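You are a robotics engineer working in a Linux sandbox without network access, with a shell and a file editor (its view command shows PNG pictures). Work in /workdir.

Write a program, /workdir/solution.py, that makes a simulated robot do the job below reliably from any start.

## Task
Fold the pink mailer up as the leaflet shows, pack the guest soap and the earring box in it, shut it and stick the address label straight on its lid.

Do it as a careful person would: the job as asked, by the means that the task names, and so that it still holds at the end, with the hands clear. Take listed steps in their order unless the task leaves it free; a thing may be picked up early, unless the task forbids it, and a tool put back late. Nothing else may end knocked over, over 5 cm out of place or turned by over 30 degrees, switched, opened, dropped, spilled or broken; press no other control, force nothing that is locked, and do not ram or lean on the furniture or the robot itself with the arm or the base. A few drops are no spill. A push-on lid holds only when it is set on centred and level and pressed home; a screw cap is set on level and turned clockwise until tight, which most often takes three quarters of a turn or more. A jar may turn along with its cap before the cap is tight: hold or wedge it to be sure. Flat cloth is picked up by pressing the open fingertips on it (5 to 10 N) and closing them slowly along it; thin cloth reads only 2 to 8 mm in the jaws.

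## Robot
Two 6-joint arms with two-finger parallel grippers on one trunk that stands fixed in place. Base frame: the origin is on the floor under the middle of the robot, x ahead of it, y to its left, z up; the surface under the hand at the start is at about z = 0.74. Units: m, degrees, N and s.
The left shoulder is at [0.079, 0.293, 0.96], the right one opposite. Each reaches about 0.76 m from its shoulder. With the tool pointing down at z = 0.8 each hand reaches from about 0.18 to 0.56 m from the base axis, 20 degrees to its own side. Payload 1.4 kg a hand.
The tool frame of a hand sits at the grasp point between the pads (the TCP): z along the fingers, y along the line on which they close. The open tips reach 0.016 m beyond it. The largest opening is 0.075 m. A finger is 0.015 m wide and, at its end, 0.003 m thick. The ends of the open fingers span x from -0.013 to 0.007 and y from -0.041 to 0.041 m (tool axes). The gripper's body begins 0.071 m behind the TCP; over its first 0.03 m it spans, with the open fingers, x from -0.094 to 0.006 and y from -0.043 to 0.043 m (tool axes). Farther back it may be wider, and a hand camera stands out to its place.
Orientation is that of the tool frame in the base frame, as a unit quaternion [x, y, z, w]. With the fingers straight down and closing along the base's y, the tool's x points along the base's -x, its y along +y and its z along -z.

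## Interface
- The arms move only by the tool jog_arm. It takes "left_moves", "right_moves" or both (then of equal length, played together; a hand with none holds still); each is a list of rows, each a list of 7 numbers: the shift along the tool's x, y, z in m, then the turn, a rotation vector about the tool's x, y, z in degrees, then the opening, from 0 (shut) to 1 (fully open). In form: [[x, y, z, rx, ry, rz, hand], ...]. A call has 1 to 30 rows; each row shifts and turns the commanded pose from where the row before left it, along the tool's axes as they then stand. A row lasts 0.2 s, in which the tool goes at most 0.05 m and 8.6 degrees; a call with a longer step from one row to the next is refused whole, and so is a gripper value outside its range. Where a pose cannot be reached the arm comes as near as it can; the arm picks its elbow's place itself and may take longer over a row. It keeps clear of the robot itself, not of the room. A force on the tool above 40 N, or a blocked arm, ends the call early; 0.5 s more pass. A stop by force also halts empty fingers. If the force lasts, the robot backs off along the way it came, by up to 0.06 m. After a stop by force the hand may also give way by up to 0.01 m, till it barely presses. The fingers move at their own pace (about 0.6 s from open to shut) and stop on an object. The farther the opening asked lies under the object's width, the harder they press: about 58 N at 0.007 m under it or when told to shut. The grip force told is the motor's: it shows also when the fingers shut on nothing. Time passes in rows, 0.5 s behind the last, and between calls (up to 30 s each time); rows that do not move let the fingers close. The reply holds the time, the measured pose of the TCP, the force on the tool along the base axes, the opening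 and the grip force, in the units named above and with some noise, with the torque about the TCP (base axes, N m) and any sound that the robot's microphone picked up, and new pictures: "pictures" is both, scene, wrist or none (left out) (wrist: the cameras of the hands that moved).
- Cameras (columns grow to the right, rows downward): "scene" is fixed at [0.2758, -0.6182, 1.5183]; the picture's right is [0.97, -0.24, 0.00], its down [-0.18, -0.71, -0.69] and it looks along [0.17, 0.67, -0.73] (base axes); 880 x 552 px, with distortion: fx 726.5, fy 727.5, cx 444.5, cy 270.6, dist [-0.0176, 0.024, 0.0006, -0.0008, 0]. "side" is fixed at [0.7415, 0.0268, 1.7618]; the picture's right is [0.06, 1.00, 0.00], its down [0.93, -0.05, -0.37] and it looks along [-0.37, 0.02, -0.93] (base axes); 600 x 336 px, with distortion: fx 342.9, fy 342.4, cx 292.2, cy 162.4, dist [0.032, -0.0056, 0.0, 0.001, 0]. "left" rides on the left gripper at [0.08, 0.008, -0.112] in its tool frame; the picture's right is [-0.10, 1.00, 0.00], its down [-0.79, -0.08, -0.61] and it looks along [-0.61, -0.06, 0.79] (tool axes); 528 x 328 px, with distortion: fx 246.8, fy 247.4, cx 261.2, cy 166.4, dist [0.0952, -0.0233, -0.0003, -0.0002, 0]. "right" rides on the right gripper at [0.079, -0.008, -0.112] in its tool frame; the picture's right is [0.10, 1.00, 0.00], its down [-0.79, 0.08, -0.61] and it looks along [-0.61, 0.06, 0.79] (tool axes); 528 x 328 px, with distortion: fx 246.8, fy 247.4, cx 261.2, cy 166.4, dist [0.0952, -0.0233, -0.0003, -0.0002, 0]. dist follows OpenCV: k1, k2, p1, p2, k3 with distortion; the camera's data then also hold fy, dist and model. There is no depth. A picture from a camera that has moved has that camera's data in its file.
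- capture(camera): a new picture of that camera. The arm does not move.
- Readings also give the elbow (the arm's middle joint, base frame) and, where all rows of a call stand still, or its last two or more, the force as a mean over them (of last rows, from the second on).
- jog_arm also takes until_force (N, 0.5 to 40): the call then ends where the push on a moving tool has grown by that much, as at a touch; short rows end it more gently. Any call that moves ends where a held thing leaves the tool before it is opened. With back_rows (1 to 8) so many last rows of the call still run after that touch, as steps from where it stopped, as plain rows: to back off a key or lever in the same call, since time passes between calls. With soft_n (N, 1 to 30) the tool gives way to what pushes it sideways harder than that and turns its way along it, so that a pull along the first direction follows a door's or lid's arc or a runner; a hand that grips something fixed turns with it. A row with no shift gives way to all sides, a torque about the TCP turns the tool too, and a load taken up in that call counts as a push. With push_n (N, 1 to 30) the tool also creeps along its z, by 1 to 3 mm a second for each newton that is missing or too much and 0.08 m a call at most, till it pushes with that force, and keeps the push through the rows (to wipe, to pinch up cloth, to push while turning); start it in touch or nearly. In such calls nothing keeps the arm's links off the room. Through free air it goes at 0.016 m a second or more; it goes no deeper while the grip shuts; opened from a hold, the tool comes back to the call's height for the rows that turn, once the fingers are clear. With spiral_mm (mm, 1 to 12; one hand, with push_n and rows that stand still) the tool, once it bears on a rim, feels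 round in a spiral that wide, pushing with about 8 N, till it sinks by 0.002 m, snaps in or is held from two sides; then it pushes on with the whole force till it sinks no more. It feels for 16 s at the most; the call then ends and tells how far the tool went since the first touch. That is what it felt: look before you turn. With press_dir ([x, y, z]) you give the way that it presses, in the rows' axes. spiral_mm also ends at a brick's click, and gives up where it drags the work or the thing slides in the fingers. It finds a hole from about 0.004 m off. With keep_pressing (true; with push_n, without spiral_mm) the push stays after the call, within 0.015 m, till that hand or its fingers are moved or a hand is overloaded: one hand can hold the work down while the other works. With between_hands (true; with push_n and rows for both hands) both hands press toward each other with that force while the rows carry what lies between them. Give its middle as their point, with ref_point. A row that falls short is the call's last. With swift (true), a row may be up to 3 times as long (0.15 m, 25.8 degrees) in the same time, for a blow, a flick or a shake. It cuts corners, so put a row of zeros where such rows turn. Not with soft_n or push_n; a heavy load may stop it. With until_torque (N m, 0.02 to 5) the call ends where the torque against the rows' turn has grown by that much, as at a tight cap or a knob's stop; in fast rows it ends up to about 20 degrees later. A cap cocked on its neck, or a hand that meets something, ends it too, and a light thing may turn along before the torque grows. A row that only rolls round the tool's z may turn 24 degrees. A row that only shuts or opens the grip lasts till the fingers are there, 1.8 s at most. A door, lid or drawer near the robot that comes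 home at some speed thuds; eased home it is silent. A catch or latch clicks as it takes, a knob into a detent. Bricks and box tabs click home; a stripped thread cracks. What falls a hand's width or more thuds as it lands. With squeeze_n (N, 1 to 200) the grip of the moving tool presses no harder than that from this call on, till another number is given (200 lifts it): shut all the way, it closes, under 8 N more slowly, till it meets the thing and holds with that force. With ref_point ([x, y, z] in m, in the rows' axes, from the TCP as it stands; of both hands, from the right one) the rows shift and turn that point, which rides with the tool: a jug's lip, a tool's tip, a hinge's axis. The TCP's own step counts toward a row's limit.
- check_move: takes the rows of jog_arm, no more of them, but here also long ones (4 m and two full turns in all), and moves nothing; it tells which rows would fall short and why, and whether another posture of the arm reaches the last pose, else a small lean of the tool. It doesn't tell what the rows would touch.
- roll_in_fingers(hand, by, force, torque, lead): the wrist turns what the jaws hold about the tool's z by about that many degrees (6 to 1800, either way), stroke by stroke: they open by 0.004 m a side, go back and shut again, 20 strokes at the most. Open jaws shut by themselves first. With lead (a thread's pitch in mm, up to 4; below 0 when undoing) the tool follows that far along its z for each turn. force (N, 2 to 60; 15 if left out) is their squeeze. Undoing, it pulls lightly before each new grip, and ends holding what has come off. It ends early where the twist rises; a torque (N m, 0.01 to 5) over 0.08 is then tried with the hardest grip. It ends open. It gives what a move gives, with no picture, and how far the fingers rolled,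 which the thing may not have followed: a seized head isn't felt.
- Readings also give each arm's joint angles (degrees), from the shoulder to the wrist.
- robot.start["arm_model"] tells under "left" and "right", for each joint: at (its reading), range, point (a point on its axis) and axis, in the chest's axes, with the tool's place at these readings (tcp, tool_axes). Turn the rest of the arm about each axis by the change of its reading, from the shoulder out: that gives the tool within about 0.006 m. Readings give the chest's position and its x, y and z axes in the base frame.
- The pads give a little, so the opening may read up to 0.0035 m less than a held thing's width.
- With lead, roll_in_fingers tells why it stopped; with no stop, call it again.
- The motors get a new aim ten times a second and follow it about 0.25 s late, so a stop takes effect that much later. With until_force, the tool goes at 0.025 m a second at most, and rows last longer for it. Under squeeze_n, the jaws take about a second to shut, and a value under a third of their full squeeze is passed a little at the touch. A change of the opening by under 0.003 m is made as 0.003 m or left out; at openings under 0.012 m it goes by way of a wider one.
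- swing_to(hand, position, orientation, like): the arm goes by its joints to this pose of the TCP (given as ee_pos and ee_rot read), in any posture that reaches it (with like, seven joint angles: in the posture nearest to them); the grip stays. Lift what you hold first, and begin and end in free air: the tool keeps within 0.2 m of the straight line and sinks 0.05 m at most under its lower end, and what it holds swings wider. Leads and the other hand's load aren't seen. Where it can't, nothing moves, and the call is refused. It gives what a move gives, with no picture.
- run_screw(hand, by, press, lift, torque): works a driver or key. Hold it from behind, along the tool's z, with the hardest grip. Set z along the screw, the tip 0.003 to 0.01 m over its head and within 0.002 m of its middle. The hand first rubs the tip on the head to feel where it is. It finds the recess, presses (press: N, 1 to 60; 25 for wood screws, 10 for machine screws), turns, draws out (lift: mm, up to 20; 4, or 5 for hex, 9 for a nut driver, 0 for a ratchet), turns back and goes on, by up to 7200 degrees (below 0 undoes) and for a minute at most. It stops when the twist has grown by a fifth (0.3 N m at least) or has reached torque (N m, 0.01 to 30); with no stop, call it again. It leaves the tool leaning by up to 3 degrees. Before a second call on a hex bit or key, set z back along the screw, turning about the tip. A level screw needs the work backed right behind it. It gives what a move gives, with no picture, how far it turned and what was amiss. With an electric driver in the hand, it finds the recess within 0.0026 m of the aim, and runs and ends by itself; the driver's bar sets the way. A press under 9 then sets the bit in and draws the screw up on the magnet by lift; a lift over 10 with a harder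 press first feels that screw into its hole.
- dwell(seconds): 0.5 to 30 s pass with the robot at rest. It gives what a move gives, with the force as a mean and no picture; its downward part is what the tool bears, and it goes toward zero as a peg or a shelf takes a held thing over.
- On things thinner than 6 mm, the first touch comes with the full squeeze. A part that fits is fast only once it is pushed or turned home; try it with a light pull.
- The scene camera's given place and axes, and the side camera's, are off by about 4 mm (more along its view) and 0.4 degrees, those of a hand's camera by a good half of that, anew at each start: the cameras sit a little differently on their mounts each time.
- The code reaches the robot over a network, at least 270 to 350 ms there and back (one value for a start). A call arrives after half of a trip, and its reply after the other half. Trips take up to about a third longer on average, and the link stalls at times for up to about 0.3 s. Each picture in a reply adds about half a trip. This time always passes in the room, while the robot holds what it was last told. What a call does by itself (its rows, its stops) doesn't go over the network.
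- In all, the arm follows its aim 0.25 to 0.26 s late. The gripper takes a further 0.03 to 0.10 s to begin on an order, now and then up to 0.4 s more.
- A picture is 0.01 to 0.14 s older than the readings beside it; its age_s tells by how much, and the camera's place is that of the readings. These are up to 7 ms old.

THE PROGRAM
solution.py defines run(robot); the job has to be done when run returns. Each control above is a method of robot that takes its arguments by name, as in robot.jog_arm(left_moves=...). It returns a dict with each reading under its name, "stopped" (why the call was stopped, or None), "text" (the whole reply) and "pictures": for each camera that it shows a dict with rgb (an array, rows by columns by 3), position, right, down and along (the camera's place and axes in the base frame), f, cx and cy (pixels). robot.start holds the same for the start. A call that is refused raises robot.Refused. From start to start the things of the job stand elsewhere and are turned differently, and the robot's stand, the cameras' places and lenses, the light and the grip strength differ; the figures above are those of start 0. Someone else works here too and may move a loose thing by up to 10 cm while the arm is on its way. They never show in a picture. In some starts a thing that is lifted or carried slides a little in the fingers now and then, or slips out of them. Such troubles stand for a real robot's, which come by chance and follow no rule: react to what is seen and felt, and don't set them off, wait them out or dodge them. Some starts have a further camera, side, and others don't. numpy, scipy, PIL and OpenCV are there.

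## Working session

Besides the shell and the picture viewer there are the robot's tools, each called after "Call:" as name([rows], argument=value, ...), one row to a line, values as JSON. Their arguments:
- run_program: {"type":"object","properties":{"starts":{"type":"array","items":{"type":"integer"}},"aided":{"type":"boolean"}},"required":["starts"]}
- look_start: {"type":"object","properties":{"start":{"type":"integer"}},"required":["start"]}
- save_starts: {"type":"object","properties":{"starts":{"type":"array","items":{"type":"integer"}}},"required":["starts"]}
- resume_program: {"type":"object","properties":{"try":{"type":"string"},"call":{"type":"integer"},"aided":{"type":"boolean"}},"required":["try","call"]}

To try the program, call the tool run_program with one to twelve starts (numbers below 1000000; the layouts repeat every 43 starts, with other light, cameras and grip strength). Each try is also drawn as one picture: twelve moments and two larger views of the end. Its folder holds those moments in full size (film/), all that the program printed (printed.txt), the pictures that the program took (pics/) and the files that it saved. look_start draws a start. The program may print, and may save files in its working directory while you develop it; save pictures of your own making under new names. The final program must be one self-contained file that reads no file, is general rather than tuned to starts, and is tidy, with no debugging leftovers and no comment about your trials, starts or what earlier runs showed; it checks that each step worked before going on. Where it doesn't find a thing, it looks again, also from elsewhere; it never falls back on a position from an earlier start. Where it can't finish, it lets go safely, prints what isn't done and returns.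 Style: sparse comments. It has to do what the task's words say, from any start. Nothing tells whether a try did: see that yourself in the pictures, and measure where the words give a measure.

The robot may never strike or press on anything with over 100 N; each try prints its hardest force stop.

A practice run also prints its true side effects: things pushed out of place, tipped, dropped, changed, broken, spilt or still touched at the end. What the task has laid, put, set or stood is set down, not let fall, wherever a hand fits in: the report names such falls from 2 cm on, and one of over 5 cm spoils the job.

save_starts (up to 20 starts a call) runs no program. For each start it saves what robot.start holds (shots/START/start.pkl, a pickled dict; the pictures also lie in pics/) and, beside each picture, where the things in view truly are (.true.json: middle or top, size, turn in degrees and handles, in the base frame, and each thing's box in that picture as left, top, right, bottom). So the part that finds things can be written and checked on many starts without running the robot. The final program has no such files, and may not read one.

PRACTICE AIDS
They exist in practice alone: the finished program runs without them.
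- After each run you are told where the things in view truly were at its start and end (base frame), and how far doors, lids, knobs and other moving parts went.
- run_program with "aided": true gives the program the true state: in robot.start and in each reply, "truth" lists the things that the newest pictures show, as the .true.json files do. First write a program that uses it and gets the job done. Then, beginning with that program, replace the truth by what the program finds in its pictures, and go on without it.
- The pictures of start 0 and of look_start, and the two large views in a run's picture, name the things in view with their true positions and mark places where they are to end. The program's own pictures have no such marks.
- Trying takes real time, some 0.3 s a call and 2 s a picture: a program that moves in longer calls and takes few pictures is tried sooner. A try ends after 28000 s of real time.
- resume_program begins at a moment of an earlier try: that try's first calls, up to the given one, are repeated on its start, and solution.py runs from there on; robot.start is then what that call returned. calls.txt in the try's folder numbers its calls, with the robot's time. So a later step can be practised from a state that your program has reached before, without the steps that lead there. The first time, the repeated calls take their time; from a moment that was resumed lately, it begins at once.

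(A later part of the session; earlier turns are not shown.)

```bash
cd /workdir; sed -n 470,945p dev/job.py
```

```text
            stroke.to(at(base, flap.arc(angle, radius)), force=1.5 * flap.along(angle + 90), step=22)
        self.run(stroke)
        self.angles[hand + " wall"] = 34
        self.run(stroke.to(at(base, flap.arc(56, 116)), step=25).to(at(base, flap.arc(46, 160)), step=22))

    def fold_front_ear(self, hand):
        s = SIDE[hand]
        if self.angles[OTHER[hand] + " front ear"] > 45:
            pin = self.pin(OTHER[hand], (-s * 48, 20), 17, lean=27, above=22)
        else:
            # The fingers' taper keeps the wall from leaning in, where its ear would catch on the side flap.
            pin = self.pin(OTHER[hand], (-s * 55, 12), 0, lean=32, tilt=0, above=30, down=False)
            pin.to((-s * 55, 12, 10), step=10).to((-s * 55, -34, 10)).to((-s * 55, -34, CARD)).to(force=-17 * Z, rows=2)
        self.rock(False)
        self.watch(pin, self.aside(hand))
        lean = max(0.0, 58 * cos(self.angles["front"]))
        key = lambda x, y, z, tilt, gap: ((s * x, y, z), rot(X * tilt) @ upright(-s * X, 28), gap)
        way = [key(120, -97 - lean, 17, 12, 0), key(128, -78, 16, 14, 0), key(134, -56, 16, 18, 0), key(130, -36, 17, 18, 0),
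               key(118, -22, 22, 14, 42 + lean), key(97, -16, 26, 6, 42 + lean / 2), key(75, -22, 28, 0, 35),
               key(62, -34, 28, 0, 22)]
        stroke = Stroke(self, hand, way[0][1], Y).arrive(way[0][0])
        for k in way[1:]:
            stroke.to(*k)
        self.run(stroke.to(*key(58, -48, 28, 0, 4)).wait(1))
        self.angles[hand + " front ear"] = 92
        for p, R, gap in way[:3:-1]:
            stroke.to(p, R, gap + 3, step=18)
        self.run(stroke.by(Z * 65, step=30))

    def take_back_ear(self, hand, angle, spot, lean):
        """Pinches a back ear at a spot (along the wall, off the wall) while the back wall stands at that angle."""
        p = at(panel_poses({"back": angle})["back"], (SIDE[hand] * 88.5, 51.5 + spot[0], spot[1]))
        while lean < 20 and not self.reaches(hand, *(placed(M, p + 40 * Z, upright(Y, lean)) for M in (self.M, self.work))):
            lean += 2
        stroke = Stroke(self, hand, upright(Y, lean), gap=36).arrive(p, 115)
        self.run(stroke.to(gap=0).wait(1), squeeze_n=200)
        return stroke, lean

    def astray(self, goal, shift, turn):
        d = inv(self.M) @ goal
        return np.linalg.norm(d[:2, 3]) > shift or abs(yaw_of(d)) > turn

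    def haul(self, goal, *strokes):
        """Slides the mailer to the goal by what the strokes' fingers hold."""
        for _ in range(2):
            if self.astray(goal, 10, 3):
                T = inv(self.M) @ goal
                for stroke in strokes:
                    stroke.to(at(T, stroke.p), T[:3, :3] @ stroke.R, force=-2 * Z, step=14).wait(1)
                self.M = goal
                self.watch(*strokes)
                for stroke in strokes:
                    stroke.rebase(True)

    def square(self):
        hand = "right" if self.angles["right back ear"] > 70 else "left"
        stroke, _ = self.take_back_ear(hand, self.angles["back"], (34, 31), 0)
        self.haul(self.work, stroke)
        self.run(stroke.to(gap=36).wait(1).by(vec(0, -10, 55), step=25))

    def turn_back(self, stroke, by, steps=10, force=3):
        T = about(vec(0, 51.5, CARD / 2), X * by / steps)
        for _ in range(steps):
            stroke.to(at(T, stroke.p), T[:3, :3] @ stroke.R, force=-force * Z)

    def trim_back(self, stroke):
        """Leaves the lid leaning back a little, so that its wings stay clear of the side flaps."""
        for _ in range(4):
            lack = 85.5 - self.angles["back"] - np.clip(self.angles["lid"], -2, 5)
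            if abs(lack) < 1.3:
                return
            self.turn_back(stroke, np.clip(1.2 * lack, -8, 15), 2, 14)
            self.angles["back"] += np.clip(lack, -6, 12)
            self.watch(stroke.wait(1))

    def raise_back(self, hand):
        """Turns the back wall up by its ears, hand over hand; this hand ends holding it down."""
        angle = self.angles["back"] * (self.angles["back"] > 28)
        first, lean = self.take_back_ear(OTHER[hand], angle, (34, 31), 0)
        if not angle:
            self.haul(self.work, first)
        turn = max(0, 56 - lean - angle)
        self.turn_back(first, turn)
        self.angles.update(base=0, back=angle + turn)
        self.watch(first, unsure=["back"])
        second, _ = self.take_back_ear(hand, self.angles["back"], (38, 27), 4)
        self.haul(self.place_for(*ROLLING), first.rebase(True), second)
        self.run(first.to(gap=36).wait(1).by(vec(0, -12, 50), step=25))
        self.turn_back(second, 91 - self.angles["back"])
        self.angles["back"] = 86
        self.watch(second.to(force=-14 * Z, rows=2), self.aside(OTHER[hand]), unsure=["back", "lid"])
        if self.angles["back"] < 84:
            self.turn_back(second, min(20, 93 - self.angles["back"]))
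            self.angles["back"] = 86
        self.watch(second.to(force=-16 * Z, rows=2).wait(1))
        return second

    def trim_front(self, hold):
        """Nudges the front wall upright, so that its ears leave room for the side walls' tops."""
        for force in (1.5, 3, 3, 5):
            stroke = Stroke(self, "left", rot(X * 24) @ upright(X, 25)).arrive((-40, -78, 46), 80)
            self.run(stroke.to((-40, -53, 46), force=force * Y, step=7).wait(2))
            self.watch(stroke.to((-40, -80, 52), step=10).by(vec(-40, 0, 50), step=25))
            if self.angles["front"] > 86:
                return
            if self.angles["front"] < 83 and self.angles["back"] > 76:
                # The fingers that hold the back wall may stand in a front ear's way.
                self.turn_back(hold.rebase(True), -8, 2, 14)
                self.angles["back"] -= 6
                self.watch(hold.wait(1))

    def roll_side(self, hand):
        """Scoops a side flap up and turns its inner wall over the ears, down into the box."""
        s = SIDE[hand]
        crease, R = Crease((s * 93.3, 18), -s * X, 61), upright(Y, 48)
        low, self.clicks = np.clip(self.angles[hand + " wall"] - 9, 4, 40), 0
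        stroke = Stroke(self, hand, crease.tilted(R, 42), crease.inward).arrive(crease.arc(low, 146), 125)
        self.run(stroke.to(crease.arc(low, 112)))
        for angle, radius, gap in ((25, 110, 0), (40, 110, 0), (54, 108, 10), (68, 103, 30), (82, 98, 50), (94, 95, 62)):
            if angle > low:
                stroke.to(crease.arc(angle, radius), gap=gap, step=16)
        self.run(stroke.to(crease.point(24, 92), gap=70).to(crease.point(40, 78), crease.tilted(R, 40), 70))
        for u, z, tilt, gap in ((50, 57, 24, 63), (49, 36, 10, 56), (40, 25, 2, 46), (29, 22, 0, 35)):
            stroke.to(crease.point(u, z), crease.tilted(R, tilt), gap)
        self.run(stroke, squeeze_n=200)
        self.angles.update(zip(side_creases(hand), (89, 84, 94)))
        self.watch(stroke.to(crease.point(21, 21) - 4 * Y, upright(Y, 44), 25, rows=2).wait(1), unsure=[hand + " wall"])
        if self.angles[hand + " wall"] < 72 and not self.clicks:
            raise Trouble("a side wall did not come up")
        stroke.p, stroke.finger = stroke.p + s * X * stroke.gap / 2, 0
        return stroke

    def side_bend(self, hand):
        return sum(self.angles[name] for name in side_creases(hand))

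    def astride_side(self, hand):
        """Sets the fingers astride a side, rolling it first unless it already hangs in the box."""
        if self.angles[hand + " wall"] < 60 or self.side_bend(hand) < 215:
            return self.roll_side(hand)
        s, self.clicks = SIDE[hand], 0
        stroke = Stroke(self, hand, upright(Y, 44), gap=62).arrive((s * 90, 0, 85), 125)
        self.run(stroke.to((s * 90, 14, 45)).to((s * 88, 14, 21), gap=25).wait(1))
        return stroke

    def shut_on_side(self, stroke, squeeze, force=4):
        stroke.gap = 0
        stroke.to(stroke.p * (0, 1, 1) + SIDE[stroke.hand] * 90 * X).wait(2)
        self.run(stroke.to(force=-force * Z, rows=2).wait(2), squeeze_n=squeeze)
        if self.width(stroke.hand) > 12 and not self.clicks:
            self.run(stroke.to(force=3 * Z, rows=2).wait(3).to(force=-force * Z, rows=2).wait(1), squeeze_n=200)
        return self.clicks

    def stroke_side(self, stroke, squeeze, roll):
        """Strokes down with a light pinch, which draws the inner wall along till its tab clicks home."""
        s = SIDE[stroke.hand]
        self.run(stroke.to(rows=2).wait(2), squeeze_n=squeeze)
        R = rot(-s * roll * Y) @ stroke.R
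        for force in (1.1 * squeeze, 1.1 * squeeze + 5):
            stroke.by(-5 * Z, R=R, force=-force * Z, moment=-s * Y * 0.04 * squeeze * (roll > 0), rows=4)
            self.run(stroke.wait(1))
        stroke.rebase(True).R = rot(s * roll * Y) @ stroke.R
        self.run(stroke.to(force=-10 * Z, rows=2).wait(2), squeeze_n=200)
        return self.clicks

    def lock_side(self, stroke, roll=0):
        """Pinches the two walls of a side together and strokes down, till the tab clicks into its slot."""
        pinch, squeeze = ((14, 4), 14) if roll else ((200, 10), 10)
        if self.shut_on_side(stroke, *pinch) or stroke.hand in self.locked or self.stroke_side(stroke, squeeze, roll):
            self.locked.add(stroke.hand)

    def relock_side(self, stroke, roll=0):
        if stroke.hand not in self.locked:
            self.clicks = 0
            stroke.to(rows=1).to(gap=21).wait(2).to((SIDE[stroke.hand] * 87, 14, 32 if roll else 21), upright(Y, 44), step=8)
            self.run(stroke.wait(1))
            self.lock_side(stroke, roll)

    def let_go(self, stroke, gap=30):
        stroke.to(rows=1).to(gap=gap).wait(1).by(vec(0, -16, 75), step=25)
        self.run(stroke.by(vec(SIDE[stroke.hand] * 30, -10, 45), step=25) if gap > 50 else stroke)

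    def first_side(self):
        hold = self.raise_back("right")
        self.trim_back(hold.rebase(True))
        self.trim_front(hold)
        self.trim_back(hold.rebase(True))
        stroke = self.roll_side("left")
        self.lock_side(stroke)
        for turn, roll in ((0, 0), (2, 7), (-5, 0), (4, 0)):
            if not self.locked:
                self.turn_back(hold, turn, 2, 16)
                self.run(hold.wait(1))
                self.relock_side(stroke, roll)
        self.let_go(hold)
        return stroke

    def build_walls(self):
        hand = max(HANDS, key=self.side_bend)
        if self.side_bend(hand) < 215 or self.angles["back"] < 78:
            first = self.first_side()
        else:
            first = self.astride_side(hand)
            self.lock_side(first)
            self.haul(self.place_for(*ROLLING), first.rebase(True))
        self.locate()
        second = self.astride_side(OTHER[first.hand])
        self.lock_side(second)
        for roll, stroke in itertools.product((0, 7, 0), (second, first)):
            self.relock_side(stroke, roll)
        self.locate()
        if len(self.locked) == 2:
            self.haul(self.place_for(*CLOSING), first.rebase(True), second.rebase(True))
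        for stroke in sorted((first, second), key=lambda stroke: stroke.hand in self.locked):
            self.let_go(stroke, 24 if stroke.hand in self.locked else 70)

    def in_panel(self, name):
        return panel_poses(self.angles)[name]

    def lid_axes(self, hand, lean):
        """Tool axes that close across the standing lid, with the fingers leaning in from the hand's side."""
        s = SIDE[hand]
        return self.in_panel("lid")[:3, :3] @ facing(vec(-s * sin(lean), -cos(lean), 0), vec(-s, 1, 0))

    def hold_lid(self, hand):
        """Pinches the standing lid from the side. Returns the stroke and its way out."""
        s, F, wing = SIDE[hand], self.in_panel("lid"), self.angles[hand + " wing"]
        if wing > 40:
            return self.fold_wing(hand, None)
        bulge = 45 * sin(max(wing, 0))
        way = [(at(F, (s * x, y, 1.5 + share * bulge / 2)), self.lid_axes(hand, lean), 44 + share * bulge)
               for x, y, lean, share in ((152, 200, 48, 1), (108, 168, 52, 1), (64, 154, 68, 0))]
        stroke = Stroke(self, hand, way[0][1], gap=way[0][2]).arrive(way[0][0], 140)
        stroke.to(*way[1], step=20).to(*way[2], step=20)
        self.watch(stroke.to(gap=0).wait(1), squeeze_n=200)
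        return stroke.rebase(True), [(None, None, 40), *way[1::-1]]

    def flap_keys(self, hand, hinge, out, lean, radius):
        """For a flap of the standing lid: its direction at an angle, and the key of a fingertip that sweeps it."""
        F = self.in_panel("lid")
        along = lambda angle: F[:3, :3] @ (out * cos(angle) + Z * sin(angle))

        def key(angle, more=0, gap=0):
            R = rot(X * np.interp(angle, (-12, 70), (18, 0))) @ self.lid_axes(hand, np.interp(angle, (75, 140), (50, lean)))
            return at(F, (*hinge, CARD / 2)) + (radius + more) * along(angle), R, gap

        return along, key

    def leave(self, stroke, way):
        for key in way:
            stroke.to(*key, step=18)
        self.run(stroke)
        self.angles[stroke.hand + " wing"] = min(self.angles[stroke.hand + " wing"], 93)

    def fold_tuck(self):
        self.keep_box()
        holder, way_out = self.hold_lid("left")
        along, key = self.flap_keys("right", (30, 212.1), Y, 55, 37)
        p, R, _ = key(-24, 55)
        first, ahead = np.interp(self.angles["tuck"], (12, 32), (7, 3)), along(90)
        stroke = Stroke(self, "right", R).arrive(p, 110).wait(1).to(*key(-38, 9), step=18)
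        for angle, more, share in ((-14, -1, 0.3), (6, -2, 0.6), (28, 0, 0.9)):
            stroke.to(*key(angle, more), force=share * first * ahead)
        # If the push is too light for the crease, the fingertip slides down the flap and lags behind.
        for push in first + np.array((0, 1.5, 3, 4.5)):
            stroke.to(*key(44, 4), force=push * ahead, rows=2).wait(2)
            for angle, more, share in ((54, 2, 0.88), (67, 1, 0.55), (78, 0, 0.3), (88, 0, 0.08)):
                stroke.to(*key(angle, more), force=share * push * ahead - (1 - share) * 4 * Z)
            self.brace(holder, stroke.wait(1), 0.75)
            self.run(stroke, holder)
            if self.lag(stroke, holder, ahead) < 16:
                break
        push = np.clip(0.2 * self.lag(stroke, holder, ahead) - 1.5, -4.5, 0)
        self.brace(holder, stroke.to(*key(114), force=push * ahead - 4 * Z, step=8).wait(2), 0.7)
        self.run(stroke, holder)
        self.angles["tuck"] = 62
        self.run(stroke.to(*key(100)).to(*key(70, 6), step=18).to(*key(28, 46), step=18), holder.to(rows=2))
        self.leave(holder, way_out)

    def fold_wing(self, hand, holder):
        """Sweeps a wing over and pinches it flat to the lid. Returns the stroke and its way out."""
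        s, others = SIDE[hand], [holder] if holder else []
        for push in (1.2, 3):
            along, key = self.flap_keys(hand, (s * 82.1, 156), s * X, 70, 32)
            p, R, _ = key(-24, 44)
            stroke = Stroke(self, hand, R, along(90)).arrive(p, 110).to(*key(-36, 8), step=18)
            for angle, more, gap, share in ((-12, 0, 0, 0.3), (8, -1, 18, 0.6), (30, 0, 34, 0.9), (51, 1, 50, 1)):
                stroke.to(*key(angle, more, gap), force=share * push * along(90))
            for angle, gap, share in ((72, 56, 0.8), (92, 58, 0.5), (110, 56, 0.2), (125, 48, 0), (136, 44, 0)):
                stroke.to(*key(angle, 1, gap), force=share * push * along(90) - (1 - share) * 1.6 * along(0))
            for other in others:
                self.brace(other, stroke, 0.8)
            self.run(stroke, *others)
            stroke.to(*key(150, 0, 24)).gap = 0
            self.run(stroke.to(*key(175), rows=2).wait(2), *(other.to(rows=2) for other in others), squeeze_n=200)
            way_out = [key(*k) for k in ((140, 0, 32), (105, 4, 46), (70, 10, 52), (28, 50, 52))]
            if 3.6 < self.width(hand) < 11:
                self.run(stroke.rebase(True).to(rows=2))
                self.pinched.add(hand)
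                self.angles[hand + " wing"] = 175
                self.loose.discard(hand + " wing")
                return stroke, way_out
            self.leave(stroke, way_out)
        raise Trouble("a wing did not fold")

    def open_wings(self):
        return [hand for hand in HANDS[::-1] if self.angles[hand + " wing"] < (50 if hand in self.pinched else 78)]

    def fold_wings(self):
        self.keep_box()
        hands = self.open_wings() or HANDS
        holder, way_out = self.hold_lid(OTHER[hands[0]])
        for hand in hands:
            folder = self.fold_wing(hand, holder)
            self.leave(holder, way_out)
            holder, way_out = folder
            self.locate()
            holder.rebase(True)
        self.leave(holder, way_out)

    def pin_wall(self, hand):
        """Shut fingers, leaning away from the lid's way, that press on the top of a side wall."""
        s = SIDE[hand]
        stroke = Stroke(self, hand, facing(leaning((-s * X, 32), (Y, 15)), Y)).arrive((s * 99, -30, 86), 120)
        self.watch(stroke.to((s * 87, -30, 76)).wait(1), self.aside(OTHER[hand]), squeeze_n=200)
        for _ in range(2):
            miss = np.clip(vec(s * 87, 0, 0) - stroke.reached(), -5, 5) * X
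            self.run(stroke.to(vec(s * 87, -30, LID - 5) + miss, step=6).wait(1))
            self.run(stroke.rebase().to(force=-16 * Z - s * 0.5 * X, rows=2).wait(1))
            if stroke.reached()[2] > LID - 11:
                return stroke
            self.watch(stroke.to(rows=1).to((s * 87, -30, 76), step=8).wait(1))
        raise Trouble("the fingers slid off a side wall")

    def open_lid(self, hand):
        """Pushes a lid that has sunk with its tuck flap outside back up, by that flap's edge."""
        s, pin = SIDE[hand], self.pin_wall(OTHER[hand])
        lid = Crease((s * -20, 51.5), Y, 100)
        _, y, z = at(self.in_panel("tuck"), (0, 267, 0)) - lid.point(0, LID)
        radius, start = np.hypot(y, z), np.degrees(np.arctan2(z, -y))
        edge = lambda angle, radius: lid.arc(max(angle, 8), radius) + (LID - 12) * Z
        stroke = Stroke(self, hand, upright(-s * X, 25)).arrive(edge(start, radius) - 20 * Y, 190)
        stroke.to(edge(start, radius)).to(edge(start + 3, min(radius - 8, 116)), force=2 * Y, step=6)
        for angle in np.linspace(start + 8, min(114 - self.lid_angle(), 88), 6):
            stroke.to(edge(angle, 116), force=2 * Y)
        self.run(stroke.wait(4))
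        self.angles.update(lid=12, tuck=68)
        self.run(stroke.by(vec(0, -35, 10)).by(vec(0, -35, 20), step=20), pin.to(force=pin.force * Z, rows=2))
        self.run(pin.to(rows=2).by(vec(-s * 20, 0, 20)))

    def shut_lid(self, hand):
        """Pinches lid and tuck flap together and steers the flap in behind the front wall."""
        s, R = SIDE[hand], upright(-SIDE[hand] * X, 38)
        pin = self.pin_wall(OTHER[hand])
        lid0, tuck0 = self.lid_angle(), np.clip(self.angles["tuck"], 45, 90)

        def key(lid, tuck, gap, radius=38, share=1):
            """The front finger on the flap, with the force that both creases need."""
            tilt, F = rot(X * max(0, lid - 32, -1.3 * lid)), panel_poses({"back": 90, "lid": lid, "tuck": tuck})["tuck"]
            push = 4 * max(0, tuck - tuck0) / radius
            drag = (4 * min(lid - lid0, 12 + 0.45 * lid) - push * (radius + 100 * cos(tuck))) / (100 * sin(tuck))
            force = share * F[:3, :3] @ (push * Z + max(drag, -0.5 * push) * Y)
            return at(F, (-s * 30, 212.1 + radius, 0)) + tilt[:, 1] * gap / 2, tilt @ R, gap, force

        p, axes, *_ = key(lid0, tuck0, 56, 33)
        stroke = Stroke(self, hand, axes, gap=56).arrive(p + 30 * Z, 205).wait(1).to(p)
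        stroke.to(*key(lid0, max(80, tuck0), 56, 34), step=8).to(*key(lid0, 100, 56, 36), step=8)
        self.angles.update(lid=self.angles["lid"] + 6, tuck=108)
        self.watch(stroke.to(*key(lid0 + 3, 118, 56), step=8).wait(1), unsure=["lid", "tuck"])
        if self.angles["tuck"] < 78:
            self.run(stroke.by(50 * Z))
            raise Trouble("the finger missed the tuck flap")
        for angle in np.linspace(lid0 + 6, 30, 5):
            stroke.to(*key(angle, 118, 56))
        self.brace(pin, stroke.wait(1), 0.5)
        self.run(stroke, pin)
        stroke.gap = 0
        for angle, rows in ((30, 5), (36, 1), (42, 1), (48, 1), (53, 1), (58, 1), (62, 1), (67, 2)):
            p, axes, _, force = key(angle, 114, 42, share=0.5)
            stroke.to(p, axes, 0, force, step=9, rows=rows)
        self.brace(pin, stroke.wait(1), 0.5)
        self.run(stroke, pin, squeeze_n=9)
        # The finger on the lid keeps it down while the other one lets the flap go.
        stroke.finger, stroke.gap = np.sign(R[:, 1] @ Y), self.width(hand) + 2
        stroke.rebase(True).by(-4 * Z, R=R, force=-2 * Z, rows=5)
        stroke.to((-s * 30, -6, LID + 14), gap=62, force=-3 * Z, step=6).to((-s * 30, -6, LID + 2), force=-6 * Z, step=6)
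        self.run(stroke.wait(1), pin.to(force=pin.force * Z, rows=2), squeeze_n=200)
        self.reply = self.robot.dwell(seconds=8)
        self.angles.update(lid=74, tuck=100)
        self.run(stroke.to(rows=2).by(36 * Z, step=6).by(vec(s * 40, -22, 75), step=22))
        self.run(pin.to(rows=2).by(vec(-s * 20, 0, 20)))

    def press_lid(self):
        """Presses a lid whose flaps are in home along its front edge, with both hands, till its crease has set."""
        lid = min(90, self.lid_angle())
        pins = [self.pin(hand, on_lid(lid, 52 * s), 0, 130, lean=33, tilt=0, above=22, down=False) for hand, s in SIDE.items()]
        self.run(*pins, squeeze_n=200)
        for pin in pins:
            for angle in np.linspace(lid, 90, 4):
                pin.to(on_lid(angle, 52 * SIDE[pin.hand]), force=-3 * Z, step=8)
        self.run(*(pin.wait(1) for pin in pins))
        self.run(*(pin.rebase().to(force=-14 * Z, rows=4).wait(2) for pin in pins))
        self.reply = self.robot.dwell(seconds=20)
        self.angles.update(lid=89, tuck=92)
        self.pressed = True
        self.run(*(pin.to(rows=2).by(15 * Z, step=5).by(40 * Z, step=20) for pin in pins))

    def lid_angle(self):
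        return self.angles["lid"] + self.angles["back"] - 90

    def tucked(self):
        return self.lid_angle() > (56 if self.angles["tuck"] > 88 else 70)

    def close_lid(self):
        self.pressed = False
        if self.tucked():
            self.press_lid()
        elif self.lid_angle() > 22:
            self.open_lid("left")
        else:
            self.keep_box()
            self.shut_lid("left")

    def grips(self, name, leans, skews=(0,)):
        """Frames on a thing (the jaws close along X) and leans with which the left hand reaches it."""
        width, length, _ = SIZES[name]
        others = [P[:3, 3] for other, P in self.things.items() if other != name]
        for skew, lean in itertools.product(skews, leans):
            frames = [self.things[name] @ pose(R=rot(Z * (turn + skew))) for turn in range(0, 360, 90 if width == length else 180)]
            crowding = lambda F: sum(max(0, 50 - np.linalg.norm(at(F, (x, 4, 0)) - p)) for p in others for x in (-42, 42))
            for F in sorted(frames, key=lambda F: abs(wrap(yaw_of(F) + 120)) + 8 * crowding(F)):
                if self.reaches("left", *(placed(F, (0, 4, z), upright(Y, lean)) for z in (6, 60)), room=10):
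                    yield F, lean

    def take(self, name, leans, skews=(0,)):
        """Picks a thing up a little. Returns the stroke and the hand's lean."""
        score, near = 0, False
        for _ in range(4):
            F, lean = next(self.grips(name, leans, skews), (None, None))
            if F is None:
                raise Unreachable(f"the {name} is out of reach")
            stroke = Stroke(self, "left", upright(Y, lean), gap=OPEN, frame=F).arrive((0, 4, 42), 42 if score > 0.5 else 100)
            self.run(stroke.wait(1), pictures="wrist", squeeze_n=200)
            before = self.things[name]
            score, P = self.spot(name, [self.look("left")], before[:2, 3], 110) if lean < 35 else (0, None)
            if near and score <= 0.5:
                break
            self.things[name] = turned_like(P if score > 0.5 else self.seek(name, [], before), before, name)
            near = np.linalg.norm((inv(before) @ self.things[name])[:2, 3]) < 9
            if near and score > 0.5:
                break
        else:
            raise Trouble(f"the {name} does not stay put")
        stroke.frame = self.things[name] @ inv(before) @ F
        self.run(stroke.to((0, 4, 30)).to((0, 4, 6)).wait(1))
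        stroke.gap = 0
        self.run(stroke.wait(6), squeeze_n=13)
        self.grip_height = np.clip(stroke.reached()[2], 6, 13)
        self.bear(name, stroke.by(Z * 30).wait(1))
        return stroke, lean

    def holds(self, name):
        return self.gap["left"] < 10 and abs(self.width("left") - SIZES[name][0] - 2) < 8

    def bear(self, name, stroke, **options):
        self.run(stroke, load=name, **options)
        if not self.holds(name):
            raise Trouble(f"the {name} is not in the fingers")

    def put(self, name, stroke, height):
        low = vec(0, 4, height + self.grip_height)
        self.bear(name, stroke.to(low + 10 * Z, step=14).to(low, force=-2 * Z, step=5).wait(1))
        self.things[name] = stroke.M
        self.run(stroke.rebase().to(rows=1).to(gap=self.width("left") + 10, rows=1).wait(3))

    def in_the_way(self, P, way):
        shapes = [np.array(panel[3], np.float32) for panel in PANELS.values()]
```

```bash
cd /workdir; sed -n 945,1415p dev/job.py
```

```text
        shapes = [np.array(panel[3], np.float32) for panel in PANELS.values()]
        points = [tuple(at(inv(M), P[:3, 3])[:2]) for M in way]
        return max(cv2.pointPolygonTest(shape, p, True) for shape in shapes for p in points) > -62

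    def park(self, name, way):
        """Sets a thing down where the blank will not touch it and where it can be taken for packing."""
        others = [P[:3, 3] for other, P in self.things.items() if other != name]
        spots = [flat_pose(x, y, 0) for y in (330, 365, 400, 435, 470) for x in (390, 440, 490, 540)]
        spot = min(spots, key=lambda P: 100 * self.in_the_way(P, way) + sum(max(0, 105 - np.linalg.norm(P[:3, 3] - p)) for p in others))
        stroke, lean = self.take(name, (10, 20, 0, 30, -12, 40, -24, 50), (0, 15, -15, 30, -30))
        for F in (spot @ pose(R=rot(Z * yaw)) for yaw in (-110, -90, -135, -70, -160, -45)):
            if self.reaches("left", *(placed(F, (0, 4, z), upright(Y, a)) for z in (6, 60) for a in (lean, PACK_LEAN)), room=10):
                break
        else:
            F = stroke.M
        stroke = Stroke(self, "left", stroke.R, frame=F).arrive((0, 4, 36), 36)
        self.put(name, stroke, 0)
        self.run(stroke.by(Z * 45, step=23), squeeze_n=200)

    def pack(self, name):
        if self.inside(name):
            return self.shift_back(name)
        self.run(self.away("right"))
        if not any(self.grips(name, [PACK_LEAN])):
            self.park(name, [self.M])
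        taken, _ = self.take(name, [PACK_LEAN])
        try:
            self.lay_in(name, taken.R)
        except Trouble:
            if self.holds(name):
                self.put(name, taken.arrive((0, 4, 36), 85), 0)
            raise

    def lay_in(self, name, R):
        place = pose(PACKING[name])
        stroke = Stroke(self, "left", R, frame=self.M @ place).arrive((-195 - place[0, 3], 0, 38), 36)
        self.bear(name, stroke.by(Z * 44, step=22), pictures="wrist")
        self.locate()
        stroke.frame = self.M @ place
        self.bear(name, stroke.to((0, -10, 82), step=35).to((0, 4, 76)).wait(1))
        stroke.frame = stroke.frame @ pose(np.clip(stroke.p - stroke.reached(), -4, 4) * (1, 1, 0))
        self.put(name, stroke, CARD)
        self.run(stroke.to((0, -6, 80), step=20).by(vec(0, -45, 25), step=26), squeeze_n=200)

    def inside(self, name):
        """Where a thing lies in the mailer, or None."""
        views = [self.look(hand) for hand in HANDS]
        for view in views:
            view.shown = view.shown * view.covered(at(self.M, [(x, y, LID) for x, y in rectangle(82, 48)]))
        score, P = find_block(views, name, SIZES[name], CARD, self.M[:2, 3], 90)
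        place = (inv(self.M) @ P)[:2, 3]
        if score > 0.35 and (abs(place) < (70, 36)).all():
            self.things[name] = turned_like(P, self.M, name)
            return tuple(place)

    def packed(self, name):
        """Whether a thing is in the mailer and leaves room for the tuck flap behind the front wall."""
        place = self.inside(name)
        return bool(place) and place[1] - SIZES[name][1] / 2 > -43

    def shift_back(self, name):
        P = self.things[name]
        stroke = Stroke(self, "left", upright(Y, PACK_LEAN), gap=SIZES[name][0] + 14, frame=P).arrive((0, -6, 85), 110)
        self.run(stroke.to((0, 4, 60)).to((0, 4, CARD + 7)).wait(1), self.away("right"))
        stroke.gap = 0
        self.run(stroke.wait(4), squeeze_n=13)
        stroke.by(8 * Z).frame = self.M @ pose(((inv(self.M) @ P)[0, 3], PACKING[name][1], 0))
        self.put(name, stroke, CARD)
        self.run(stroke.to((0, -6, 80), step=20).by(vec(0, -45, 25), step=26), squeeze_n=200)

    def intrusions(self, P):
        """How deep points lie in the feeder, and in the leaflet."""
        F, L = at(inv(self.feeder), P), at(inv(self.leaflet), P)
        return np.minimum(60 - abs(F[..., 0]), 68 - abs(F[..., 1] - 41)), np.minimum(200 - abs(L[..., 0]), L[..., 1])

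    def intrusion(self, P):
        return np.maximum(*self.intrusions(P))

    def place_for(self, zone, least, turn):
        """The place within both arms' reach, near the middle, at which the zone stays clear."""
        places = [flat_pose(x, y, turn - 90) for x in range(int(max(least, min(self.edge + 85, 420))), 441, 5) for y in range(-40, 131, 10) if x + 0.8 * y < 505]
        remote = lambda x, y: np.hypot(x - 402, y - 10) / 7 + 0.6 * max(0, 388 - x)
        crowding = lambda M: np.maximum(np.max(self.intrusions(at(M, zone)), 1) + (22, 12), 0).sum()
        return min(places, key=lambda M: remote(*M[:2, 3]) + crowding(M))

    def way_to(self, goal, cell=20, notch=7.5):
        """Poses of the flat blank from here to the goal, on which it brushes against as little as possible."""
        steps = np.arange(-8, 10), np.arange(-17, 15), np.arange(0, 360, notch)
        x, y, yaw = goal[0, 3] + cell * steps[0], goal[1, 3] + cell * steps[1], yaw_of(goal) + steps[2]
        turned = np.array([OUTLINE[::5, 0] @ rot(Z * a).T for a in yaw])
        toll = np.full((len(x), len(y), len(yaw)), 1e6)
        for i, j in itertools.product(range(1, len(x) - 1), range(1, len(y) - 1)):
            P = turned + (x[i], y[j], TABLE)
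            depth = np.maximum(self.intrusion(P), 80 - P[..., 0]).max(1)
            remote = max(0, np.hypot(x[i] - 60, abs(y[j]) + 212) - 575) + max(0, min(goal[0, 3], self.M[0, 3]) - 20 - x[i])
            remote += 2 * max(0, min(self.edge + 115, goal[0, 3]) - x[i])
            toll[i, j] = np.maximum(depth + 20, 0) ** 2 / 300 + remote / 15
        length = np.linalg.norm(np.indices((3, 3, 3)) - 1, axis=0)
        cost = np.full(toll.shape, 1e9)
        cost[8, 17, 0] = 0
        for _ in range(60):
            cost = np.minimum(cost, grey_erosion(cost, structure=-length, mode="wrap") + toll)
        node = (np.clip(abs(x - self.M[0, 3]).argmin(), 1, len(x) - 2), np.clip(abs(y - self.M[1, 3]).argmin(), 1, len(y) - 2),
                int(np.round((yaw_of(self.M) - yaw_of(goal)) / notch)))
        track = [node]
        while cost[node[0], node[1], node[2] % len(yaw)] > 0:
            near = cost[node[0] - 1:node[0] + 2, node[1] - 1:node[1] + 2].take(node[2] + np.arange(-1, 2), 2, mode="wrap") + length
            near[1, 1, 1] = np.inf
            node = tuple(np.add(node, np.unravel_index(near.argmin(), near.shape)) - 1)
            track.append(node)
        track = np.array([(x[i], y[j], yaw_of(goal) + k * notch) for i, j, k in track])
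        track[0] = *self.M[:2, 3], track[0, 2] + wrap(yaw_of(self.M) - track[0, 2])
        for _ in range(3):
            track[1:-1] = (track[:-2] + track[1:-1] + track[2:]) / 3
        return [flat_pose(*node) for node in track]

    def slide(self, way, pads, presses, lean, tilt=0):
        """Two fingertips press on the mailer at the pads and take it through the places in way."""
        start, strokes, stances = self.M, [], []
        for hand, p, press in zip(HANDS, pads, presses):
            ease = self.plumb if press[2] else self.eased
            first, *rest = start[:3, :3].T @ self.slide_axes(hand, [at(M, p) for M in (start, *way)], lean, tilt, ease)
            stances.append(rest)
            strokes.append(Stroke(self, hand, first, frame=start).arrive(p - 14 * unit(press), 90 + p[2] / 2))
            strokes[-1].to(p + 1.5 * unit(press), force=0.7 * press, step=6).wait(1)
        self.run(*strokes)
        for first in range(0, len(way), 2):
            part = way[first:first + 2]
            for stroke, press in zip(strokes, presses):
                if press[2]:
                    stroke.touched(CARD)
            for k, T in enumerate(inv(start) @ np.array(part), first):
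                for stroke, p, press, axes in zip(strokes, pads, presses, stances):
                    lead = (1.5 - 0.3 * press[2]) * unit((at(T, p) - stroke.p) * (1, 1, 0) + 1e-6)
                    stroke.to(at(T, p), axes[k], force=lead + T[:3, :3] @ press, step=15)
                for stroke in strokes:
                    stroke.add(stroke.path[-1:] * (max(len(other.path) for other in strokes) - len(stroke.path)))
            self.M = part[-1]
            if not first % 4 and first + 2 < len(way):
                self.run(*(stroke.wait(1) for stroke in strokes))
                continue
            self.watch(*(stroke.wait(1) for stroke in strokes))
            if self.lost or self.astray(part[-1], 30, 12):
                break
        for stroke, press in zip(strokes, presses):
            stroke.stay()
            stroke.to(force=press * Z, rows=2).to(rows=2).by(-14 * unit(T[:3, :3] @ press), step=14)
        self.run(*strokes)

    def slide_axes(self, hand, tips, lean, tilt, ease):
        """Tool axes for each of the tips, which keep the hand's camera and body off the feeder and the leaflet."""
        def crowding(axes):
            cameras, bodies = (np.array(tips) + axes @ (part - TIP) for part in (vec(88, 0, -124), vec(-75, 0, -90)))
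            leaflet = at(inv(self.leaflet), bodies)[:, 1].max() - 12
            return max(-42, leaflet, np.minimum(self.intrusion(cameras), TABLE + FEEDER - cameras[:, 2]).max())

        inward, choices = SIDE[hand] * Y, []
        for share in (0, 1, 3):
            R = facing(leaning((inward, lean), (X, tilt)), inward + share * X)
            choices.append(np.array([ease(hand, placed(np.eye(4), tip + Z * 20, R))[:3, :3] for tip in tips]))
            if crowding(choices[-1]) == -42 or tilt:
                break
        return min(choices, key=crowding)

    def leg(self, way, pads):
        """How many places of the way the hands can follow with their fingertips on these pads."""
        for count, M in enumerate([self.M, *way]):
            left, right = tips = at(M, pads)
            spans = [np.linalg.norm((tip - self.arms[hand].points[0])[:2]) for hand, tip in zip(HANDS, tips)]
            if left[1] - right[1] < 165 or tips[:, 0].min() < max(self.edge + 22, 270) or max(spans) > 590 \
                    or min(spans) < 295 or abs(yaw_of(inv(self.M) @ M)) > 65:
                return count - 1
        return len(way)

    def bring_blank(self):
        way = self.way_to(self.work)
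        for name in self.things:
            if self.in_the_way(self.things[name], way[1:] + [self.work]):
                self.park(name, way)
                self.clear()
        way = way[1:] or [self.work]
        pairs = [np.array(pair) for pair in itertools.permutations(PADS, 2) if np.linalg.norm(pair[0] - pair[1]) > 270]
        pads = max(pairs, key=lambda pads: self.leg(way, pads) + np.ptp(at(self.M, pads)[:, 1]) / 800 + np.linalg.norm(pads[0] - pads[1]) / 800)
        if self.leg(way, pads) < 1:
            raise Unreachable("the blank is out of reach")
        self.slide(way[:self.leg(way, pads)], pads, [-10 * Z] * 2, 12)

    def bring_box(self, goal):
        """Slides the folded mailer between two fingertips, which keep to the front while its lid stands."""
        turn, shift = np.clip(wrap(yaw_of(goal) - yaw_of(self.M)), -60, 60), goal[:3, 3] - self.M[:3, 3]
        count = int(max(abs(turn) / 5, np.linalg.norm(shift) / 12, 2))
        way = [pose(self.M[:3, 3] + s * shift, rot(Z * s * turn) @ self.M[:3, :3]) for s in np.arange(1, count + 1) / count]
        front = 0 if self.tucked() else 15
        self.slide(way, [vec(s * 98, -front, 48) for s in (-1, 1)], [4 * X, -4 * X], 20, front)

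    def survey(self):
        """Looks over the table for its edge, the leaflet, the things and the label."""
        views = []
        for x, lean in ((295, 0), (380, 27)):
            paths = {h: self.cross(h, self.eased(h, placed(flat_pose(x, -s * 280, -90), (0, 0, 240), upright(Y, lean))), TABLE + 140)
                     for h, s in SIDE.items()}
            self.play(paths, dict.fromkeys(HANDS, 0), rest=1, pictures="both")
            views += [self.look(h) for h in HANDS]
        grid = table_grid((760, 0), 330, 6, 0)
        seen = sum(evidence(view, "paper", grid) * (evidence(view, "card", grid) < 0) for view in views)
        _, M = match(np.clip(seen, -1, 1) * (grid[..., 0] > 540), grid, [rectangle(200, 40)], range(-105, -74, 3), 30)
        self.leaflet = M @ pose(-40 * Y)
        views += [self.look("scene"), View(self.robot.start["pictures"]["scene"], self.tints.get("scene", CARD_TINT))]
        self.edge = table_edge(views) + 12
        self.things = {name: self.seek(name, views) for name in PACKING}
        self.feeder = self.seek("label", views)

    def spot(self, name, views, centre, half):
        """The score and pose of a thing on the table or of the label on its feeder."""
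        if name != "label":
            return find_block(views, name, SIZES[name], 0, centre, half)
        for view in views:
            view.heeded = 1 - view.covered(at(self.leaflet, LEAFLET))
        return find_block(views, name, SIZES[name], FEEDER, centre, half, range(-138, -41, 6))

    def seek(self, name, views, guess=None):
        """Finds a thing or the label on its side of the table, and looks again from elsewhere till it is sure."""
        hand = "right" if name == "label" else "left"
        s, best, visited = -SIDE[hand], (0.5, None), []
        spots = [(400, 330), (290, 400), (520, 250), (450, 440), (380, 170)]
        score, guess = self.spot(name, views, (450, s * 290), 250) if views else (0.5, guess)
        while score < 0.72 and spots:
            above = vec(np.clip(guess[0, 3] - 10, 280, 560), np.clip(s * guess[1, 3], 150, 470))
            fresh = score > 0.4 and all(np.linalg.norm(above - spot) > 50 for spot in visited)
            x, y = above if fresh and len(visited) < 6 else spots.pop(0)
            visited.append((x, y))
            y = max(y, (s * self.M[1, 3] + 225) * (self.angles["back"] > 60))
            T = self.eased(hand, placed(flat_pose(x, s * y, -90), (0, 0, 200), upright(Y, 8)))
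            self.play({hand: self.rise(hand, TABLE + 130)}, {hand: self.gap[hand]})
            self.play({hand: self.swing(hand, T)}, {hand: 0}, rest=2, pictures="wrist")
            score, guess = self.spot(name, [self.look(hand)], (450, s * 290), 250)
            best = max(best, (score, guess), key=lambda found: found[0])
        if score < 0.72 and best[1] is None:
            raise Trouble(f"the {name} is not to be found")
        return best[1] if visited else guess

    def until(self, done, step, *args, creases=(), tries=3):
        """Repeats a step, which may bend these creases, till it is seen to have worked."""
        why = "it did not take"
        for self.attempt in range(tries):
            if done():
                return
            try:
                step(*args)
            except Trouble as trouble:
                why = self.note(trouble)
            self.clear(*creases)
        if not done():
            raise Trouble(f"{step.__name__.replace('_', ' ')} failed: {why}")

    def crease(self, name, angle, step, *args, also=(), tries=4):
        self.until(lambda: self.angles[name] > angle, step, *args, creases=[name, *also], tries=tries)

    def keep_near(self, goal, shift, turn, step, *args):
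        """Brings the mailer back if it has strayed; the work goes on even where that does not quite succeed."""
        for _ in range(3):
            if self.astray(goal, shift, turn):
                try:
                    step(*args)
                except Trouble as trouble:
                    self.note(trouble)
                self.clear()

    def prepare(self):
        for tries_left in (2, 1, 0):
            self.find_blank()
            if self.calibrate():
                break
            if not tries_left:
                raise Trouble("the blank is not to be seen")
            self.run(*(self.away(hand) for hand in HANDS))
        self.survey()
        self.clear()

    def arrange(self):
        self.work = self.place_for(*CREASING)
        ready = lambda: not self.astray(self.work, 28, 10) and not any(self.in_the_way(P, [self.work]) for P in self.things.values())
        self.until(ready, self.bring_blank, tries=10)

    def make_creases(self):
        for hand in HANDS[::-1]:
            self.crease(hand + " back ear", 70, self.fold_back_ear, hand)
            self.keep_near(self.work, 35, 12, self.square)
        self.until(lambda: self.angles["base"] + self.angles["back"] > 9, self.crease_back, "right", creases=["base", "back"])
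        self.crease("front", 80, self.fold_front, "left", also=["left front ear", "right front ear"])
        self.keep_near(self.work, 25, 7, self.square)
        for hand in HANDS:
            self.crease(hand + " front ear", 68, self.fold_front_ear, hand)
        self.keep_near(self.work, 25, 7, self.square)
        for hand in HANDS:
            self.crease(hand + " wall", 15, self.crease_side, hand)

    def make_walls(self):
        try:
            self.until(lambda: len(self.locked) == 2, self.build_walls, creases=side_creases(*HANDS) + ["lid"])
        except Trouble:
            if any(self.angles[hand + " wall"] < 82 or self.side_bend(hand) < 245 for hand in HANDS):
                raise
            self.doubts.append("a side wall's tab was not heard to click home")
        self.loose = {"lid"}
        self.angles.update({name: 90 for name in NAMES if name in ("front", "back") or "ear" in name}, base=0)
        self.angles.update(zip(side_creases(*HANDS), (90, 81, 99) * 2))
        self.work = self.place_for(*CLOSING)

    def keep_box(self):
        self.keep_near(self.work, 28, 9, self.bring_box, self.work)

    def fill(self):
        self.keep_box()
        for name in list(self.things):
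            self.until(lambda: self.packed(name), self.pack, name, tries=4)
            del self.things[name]

    def shut(self):
        self.crease("tuck", 52, self.fold_tuck, also=["lid", "left wing", "right wing"], tries=5)
        self.until(lambda: not self.open_wings(), self.fold_wings, creases=["lid", *LID_FLAPS])
        self.angles.update({"left wing": 100, "right wing": 100})
        self.loose = {"lid", "tuck"}
        self.until(lambda: self.pressed and self.lid_angle() > 83, self.close_lid, creases=["lid", "tuck"], tries=9)
        self.loose = {"lid"}

    def label_plan(self):
        """Tool axes that reach the label's free edge, and a place for the mailer where they reach its lid."""
        grips = itertools.product((15, 22, 30, 38, 46, 54), range(-60, 61, 15), (1, -1))
        places = list(itertools.product((410, 450, 490), (0, -45, 45, 90), range(-75, 76, 15), (23, 31)))
        places.sort(key=lambda p: p[0] + abs(p[1]) + 2 * abs(p[2] + 5) + 20 * p[3])
        places[:0] = [(*self.M[:2, 3], yaw_of(self.M) + 90, slope) for slope in (23, 31)]
        # Fingers whose broad side points over the lid would come to rest on it.
        awkward = lambda pitch, turn, side: pitch + 0.4 * abs(turn) + 1.5 * max(0, side * turn - 22.5 - 7.5 * side)
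        for pitch, turn, side in sorted(grips, key=lambda grip: awkward(*grip)):
            grip = lambda pitch: rot(-X * pitch) @ rot(Z * turn) @ facing(Y, side * X)
            way = label_way(grip(pitch), FEEDER)
            taking = [placed(self.feeder, p, grip(pitch)) for p in way] + [placed(self.feeder, *peeling(grip(pitch), way[0], 14))]
            if not self.reaches("right", *taking, room=8):
                continue
            centres, radii = map(np.concatenate, zip(*(self.balls("right", T) for T in taking)))
            for x, y, yaw, slope in places:
                M = flat_pose(x, y, yaw - 90)
                beside = np.linalg.norm(np.maximum(abs(at(inv(M), centres)) - (96, 55, LID), 0), axis=1) - radii
                poses = [placed(M @ LABEL_PLACE, p, grip(slope)) for p in label_way(grip(slope), LID)]
                if self.intrusion(at(M, BOX_RIM)).max() < -25 and beside.min() > 14 and self.reaches("right", *poses, room=20, margin=9) \
                        and self.label_pin(M @ LABEL_PLACE, poses)[0] > 36:
                    return grip(pitch), grip(slope), M
        raise Unreachable("the label is out of reach")

    def label_pin(self, F, others):
        """The room, place and axes with which the left hand best holds the label down beside the right one."""
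        best = (-np.inf, None, None)
        for ahead, x, heading, lean in itertools.product((-5, 14), (-28, 0, 28), (-65, -35), (30, 40)):
            p, R = vec(x, 22, LID), F[:3, :3].T @ facing(leaning((-Y, lean), (X, ahead)), rot(Z * heading) @ X)
            poses = [placed(F, p + z * Z, R) for z in (0, 45)]
            if self.reaches("left", *poses):
                room = min(self.apart(P, T) for P in poses for T in others[:2])
                best = max(best, (room, p, R), key=lambda b: b[0])
                if best[0] > 44:
                    break
        return best

    def away(self, hand):
        T = inv(self.M) @ self.eased(hand, placed(flat_pose(350, -SIDE[hand] * 340, -90), Z * 170, upright(unit((-SIDE[hand], 0.6, 0)), 15)))
        return Stroke(self, hand, T[:3, :3], gap=OPEN).arrive(at(T, TIP), 130)

    def take_label(self, R, lay):
        """Pinches a corner of the label and lifts it off the feeder."""
        high = self.feeder[:3, :3].T @ self.eased("right", placed(self.feeder, (0, -10, 140), upright(Y, 10)))[:3, :3]
        self.run(Stroke(self, "right", high, frame=self.feeder).arrive((0, -10, 140), 130).wait(1), self.away("left"), pictures="wrist")
        score, P = self.spot("label", [self.look("right")], self.feeder[:2, 3], 100)
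        moved = score < 0.62 or np.linalg.norm((inv(self.feeder) @ P)[:2, 3]) > 30
        self.feeder = P if score > 0.62 else self.seek("label", [], self.feeder)
        if moved:
            raise Trouble("the label is not where it was")
        p, before, _, above = label_way(R, FEEDER)
        stroke = Stroke(self, "right", R, gap=24, frame=self.feeder).arrive(before, 140)
        self.run(stroke.wait(1))
        self.run(stroke.to(p, step=8))
        p = p + 0.6 * (p - stroke.reached())
        for higher, roll in ((0, 24), (5, 24), (7, 0), (2, 32)):
            self.run(stroke.to(p + higher * Z, R).wait(1))
            stroke.gap = 0
            self.run(stroke.wait(4), squeeze_n=200)
            self.run(stroke.to(*peeling(R, stroke.p, roll), rows=5).wait(2))
            height = stroke.reached()[2]
            self.run(stroke.to(force=3 * Z, rows=2).wait(1).by(4 * Z, force=9 * Z, rows=2).wait(2))
            if stroke.reached()[2] > height + 7:
                self.label_axes = lay
                return self.run(stroke.by(14 * Z).to(above + 10 * Z, R))
            stroke.to(rows=2).to(gap=24).wait(2)
        self.run(stroke.to(p, R).to(before))
        raise Trouble("the label does not come off the feeder")

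    def lay_label(self, R):
        p, back, clear, above = np.array(label_way(R, LID)) + (4, 2, 0)
        self.run(self.aside("left", 55))
        stroke = Stroke(self, "right", R, frame=self.M @ LABEL_PLACE).arrive(above + 10 * Z, 150)
        self.watch(stroke.wait(1))
        stroke.frame = F = self.M @ LABEL_PLACE
        self.run(stroke.to(p + 22 * Z).wait(1))
        self.run(stroke.to(p + 7 * Z, step=5).wait(1))
        room, spot, axes = self.label_pin(F, [placed(F, q, R) for q in (p, back, clear)])
        if room > 15:
            pin = Stroke(self, "left", axes, frame=F).arrive(spot + 40 * Z, 120)
            self.run(pin)
            self.run(pin.to(spot + 8 * Z).to(spot, force=-7 * Z, rows=3).wait(1))
        self.run(stroke.to(gap=9).by(3 * Z).wait(1))
        self.label_axes, self.laid = None, True
        self.run(stroke.to(back + 10 * Z, step=6))
        if room > 15:
            self.run(pin.to(rows=1).by(Z * 25, step=13))
            self.run(self.away("left"))
        self.run(stroke.to(clear, step=20))

    def smooth_label(self):
        self.run(self.away("right"))
        dabs = [at(LABEL_PLACE, (x, y, LID)) for x, y in ((-30, 22), (0, 22), (30, 22), (30, 0), (30, -22), (0, -22), (-30, -22), (-30, 0), (0, 0))]
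        far = max(at(self.M, dabs), key=lambda p: np.linalg.norm(p - self.arms["left"].points[0]))
        R = self.M[:3, :3].T @ self.eased("left", placed(np.eye(4), far + (8, 0, 40), upright(unit((1, -1, 0)), 10)))[:3, :3]
        pin = Stroke(self, "left", R).arrive(dabs[0] + 12 * Z, 110)
        for p in dabs:
            pin.to(p + 13 * Z, step=30).to(p, force=-7 * Z, rows=2).wait(1).to(p + 13 * Z, rows=2)
        self.run(pin.by(40 * Z, step=20))

    def label_fit(self):
        """The label's place and turn on the lid, measured from where it belongs, or None."""
        score, P = find_block([self.look(hand) for hand in HANDS], "label", SIZES["label"], LID + 0.5, self.M[:2, 3], 70)
        if score > 0.5:
            return tuple(offset(inv(self.M @ LABEL_PLACE) @ turned_like(P, self.M, "label"))[[0, 1, 5]])

    def apply_label(self):
        if self.label_axes is None:
            take, lay, M = self.label_plan()
            self.keep_near(M, 20, 7, self.bring_box, M)
            self.take_label(take, lay)
        self.lay_label(self.label_axes)
        self.clear("lid")
        self.smooth_label()

    def label(self):
        self.until(lambda: self.laid and self.label_fit(), self.apply_label, creases=["lid"])
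        x, y, turn = self.label_fit()
        if np.hypot(x, y) > 12 or abs(turn) > 5:
            raise Trouble(f"the label is {np.hypot(x, y):.0f} mm off and turned by {turn:.0f} degrees")


STAGES = {"finding the blank and the things": Job.prepare, "placing the blank": Job.arrange,
          "folding the ears and the front wall": Job.make_creases, "locking the side walls": Job.make_walls,
          "packing the soap and the earring box": Job.fill, "shutting the lid": Job.shut, "sticking the label on": Job.label}


def run(robot):
    job, undone, failures = Job(robot), list(STAGES), 0
    while undone and failures < 3:
        try:
            if failures and job.feeder is not None:
                job.clear(*job.loose)
            STAGES[undone[0]](job)
            del undone[0]
        except Exception as trouble:
            failures += 1
            print(f"{undone[0]}: {trouble}")
    if undone:
        job.give_up()
        print("Not done:", "; ".join(undone))
    else:
        print("The mailer is packed, shut and labelled.")
    for doubt in job.doubts:
        print("Not certain:", doubt)
```

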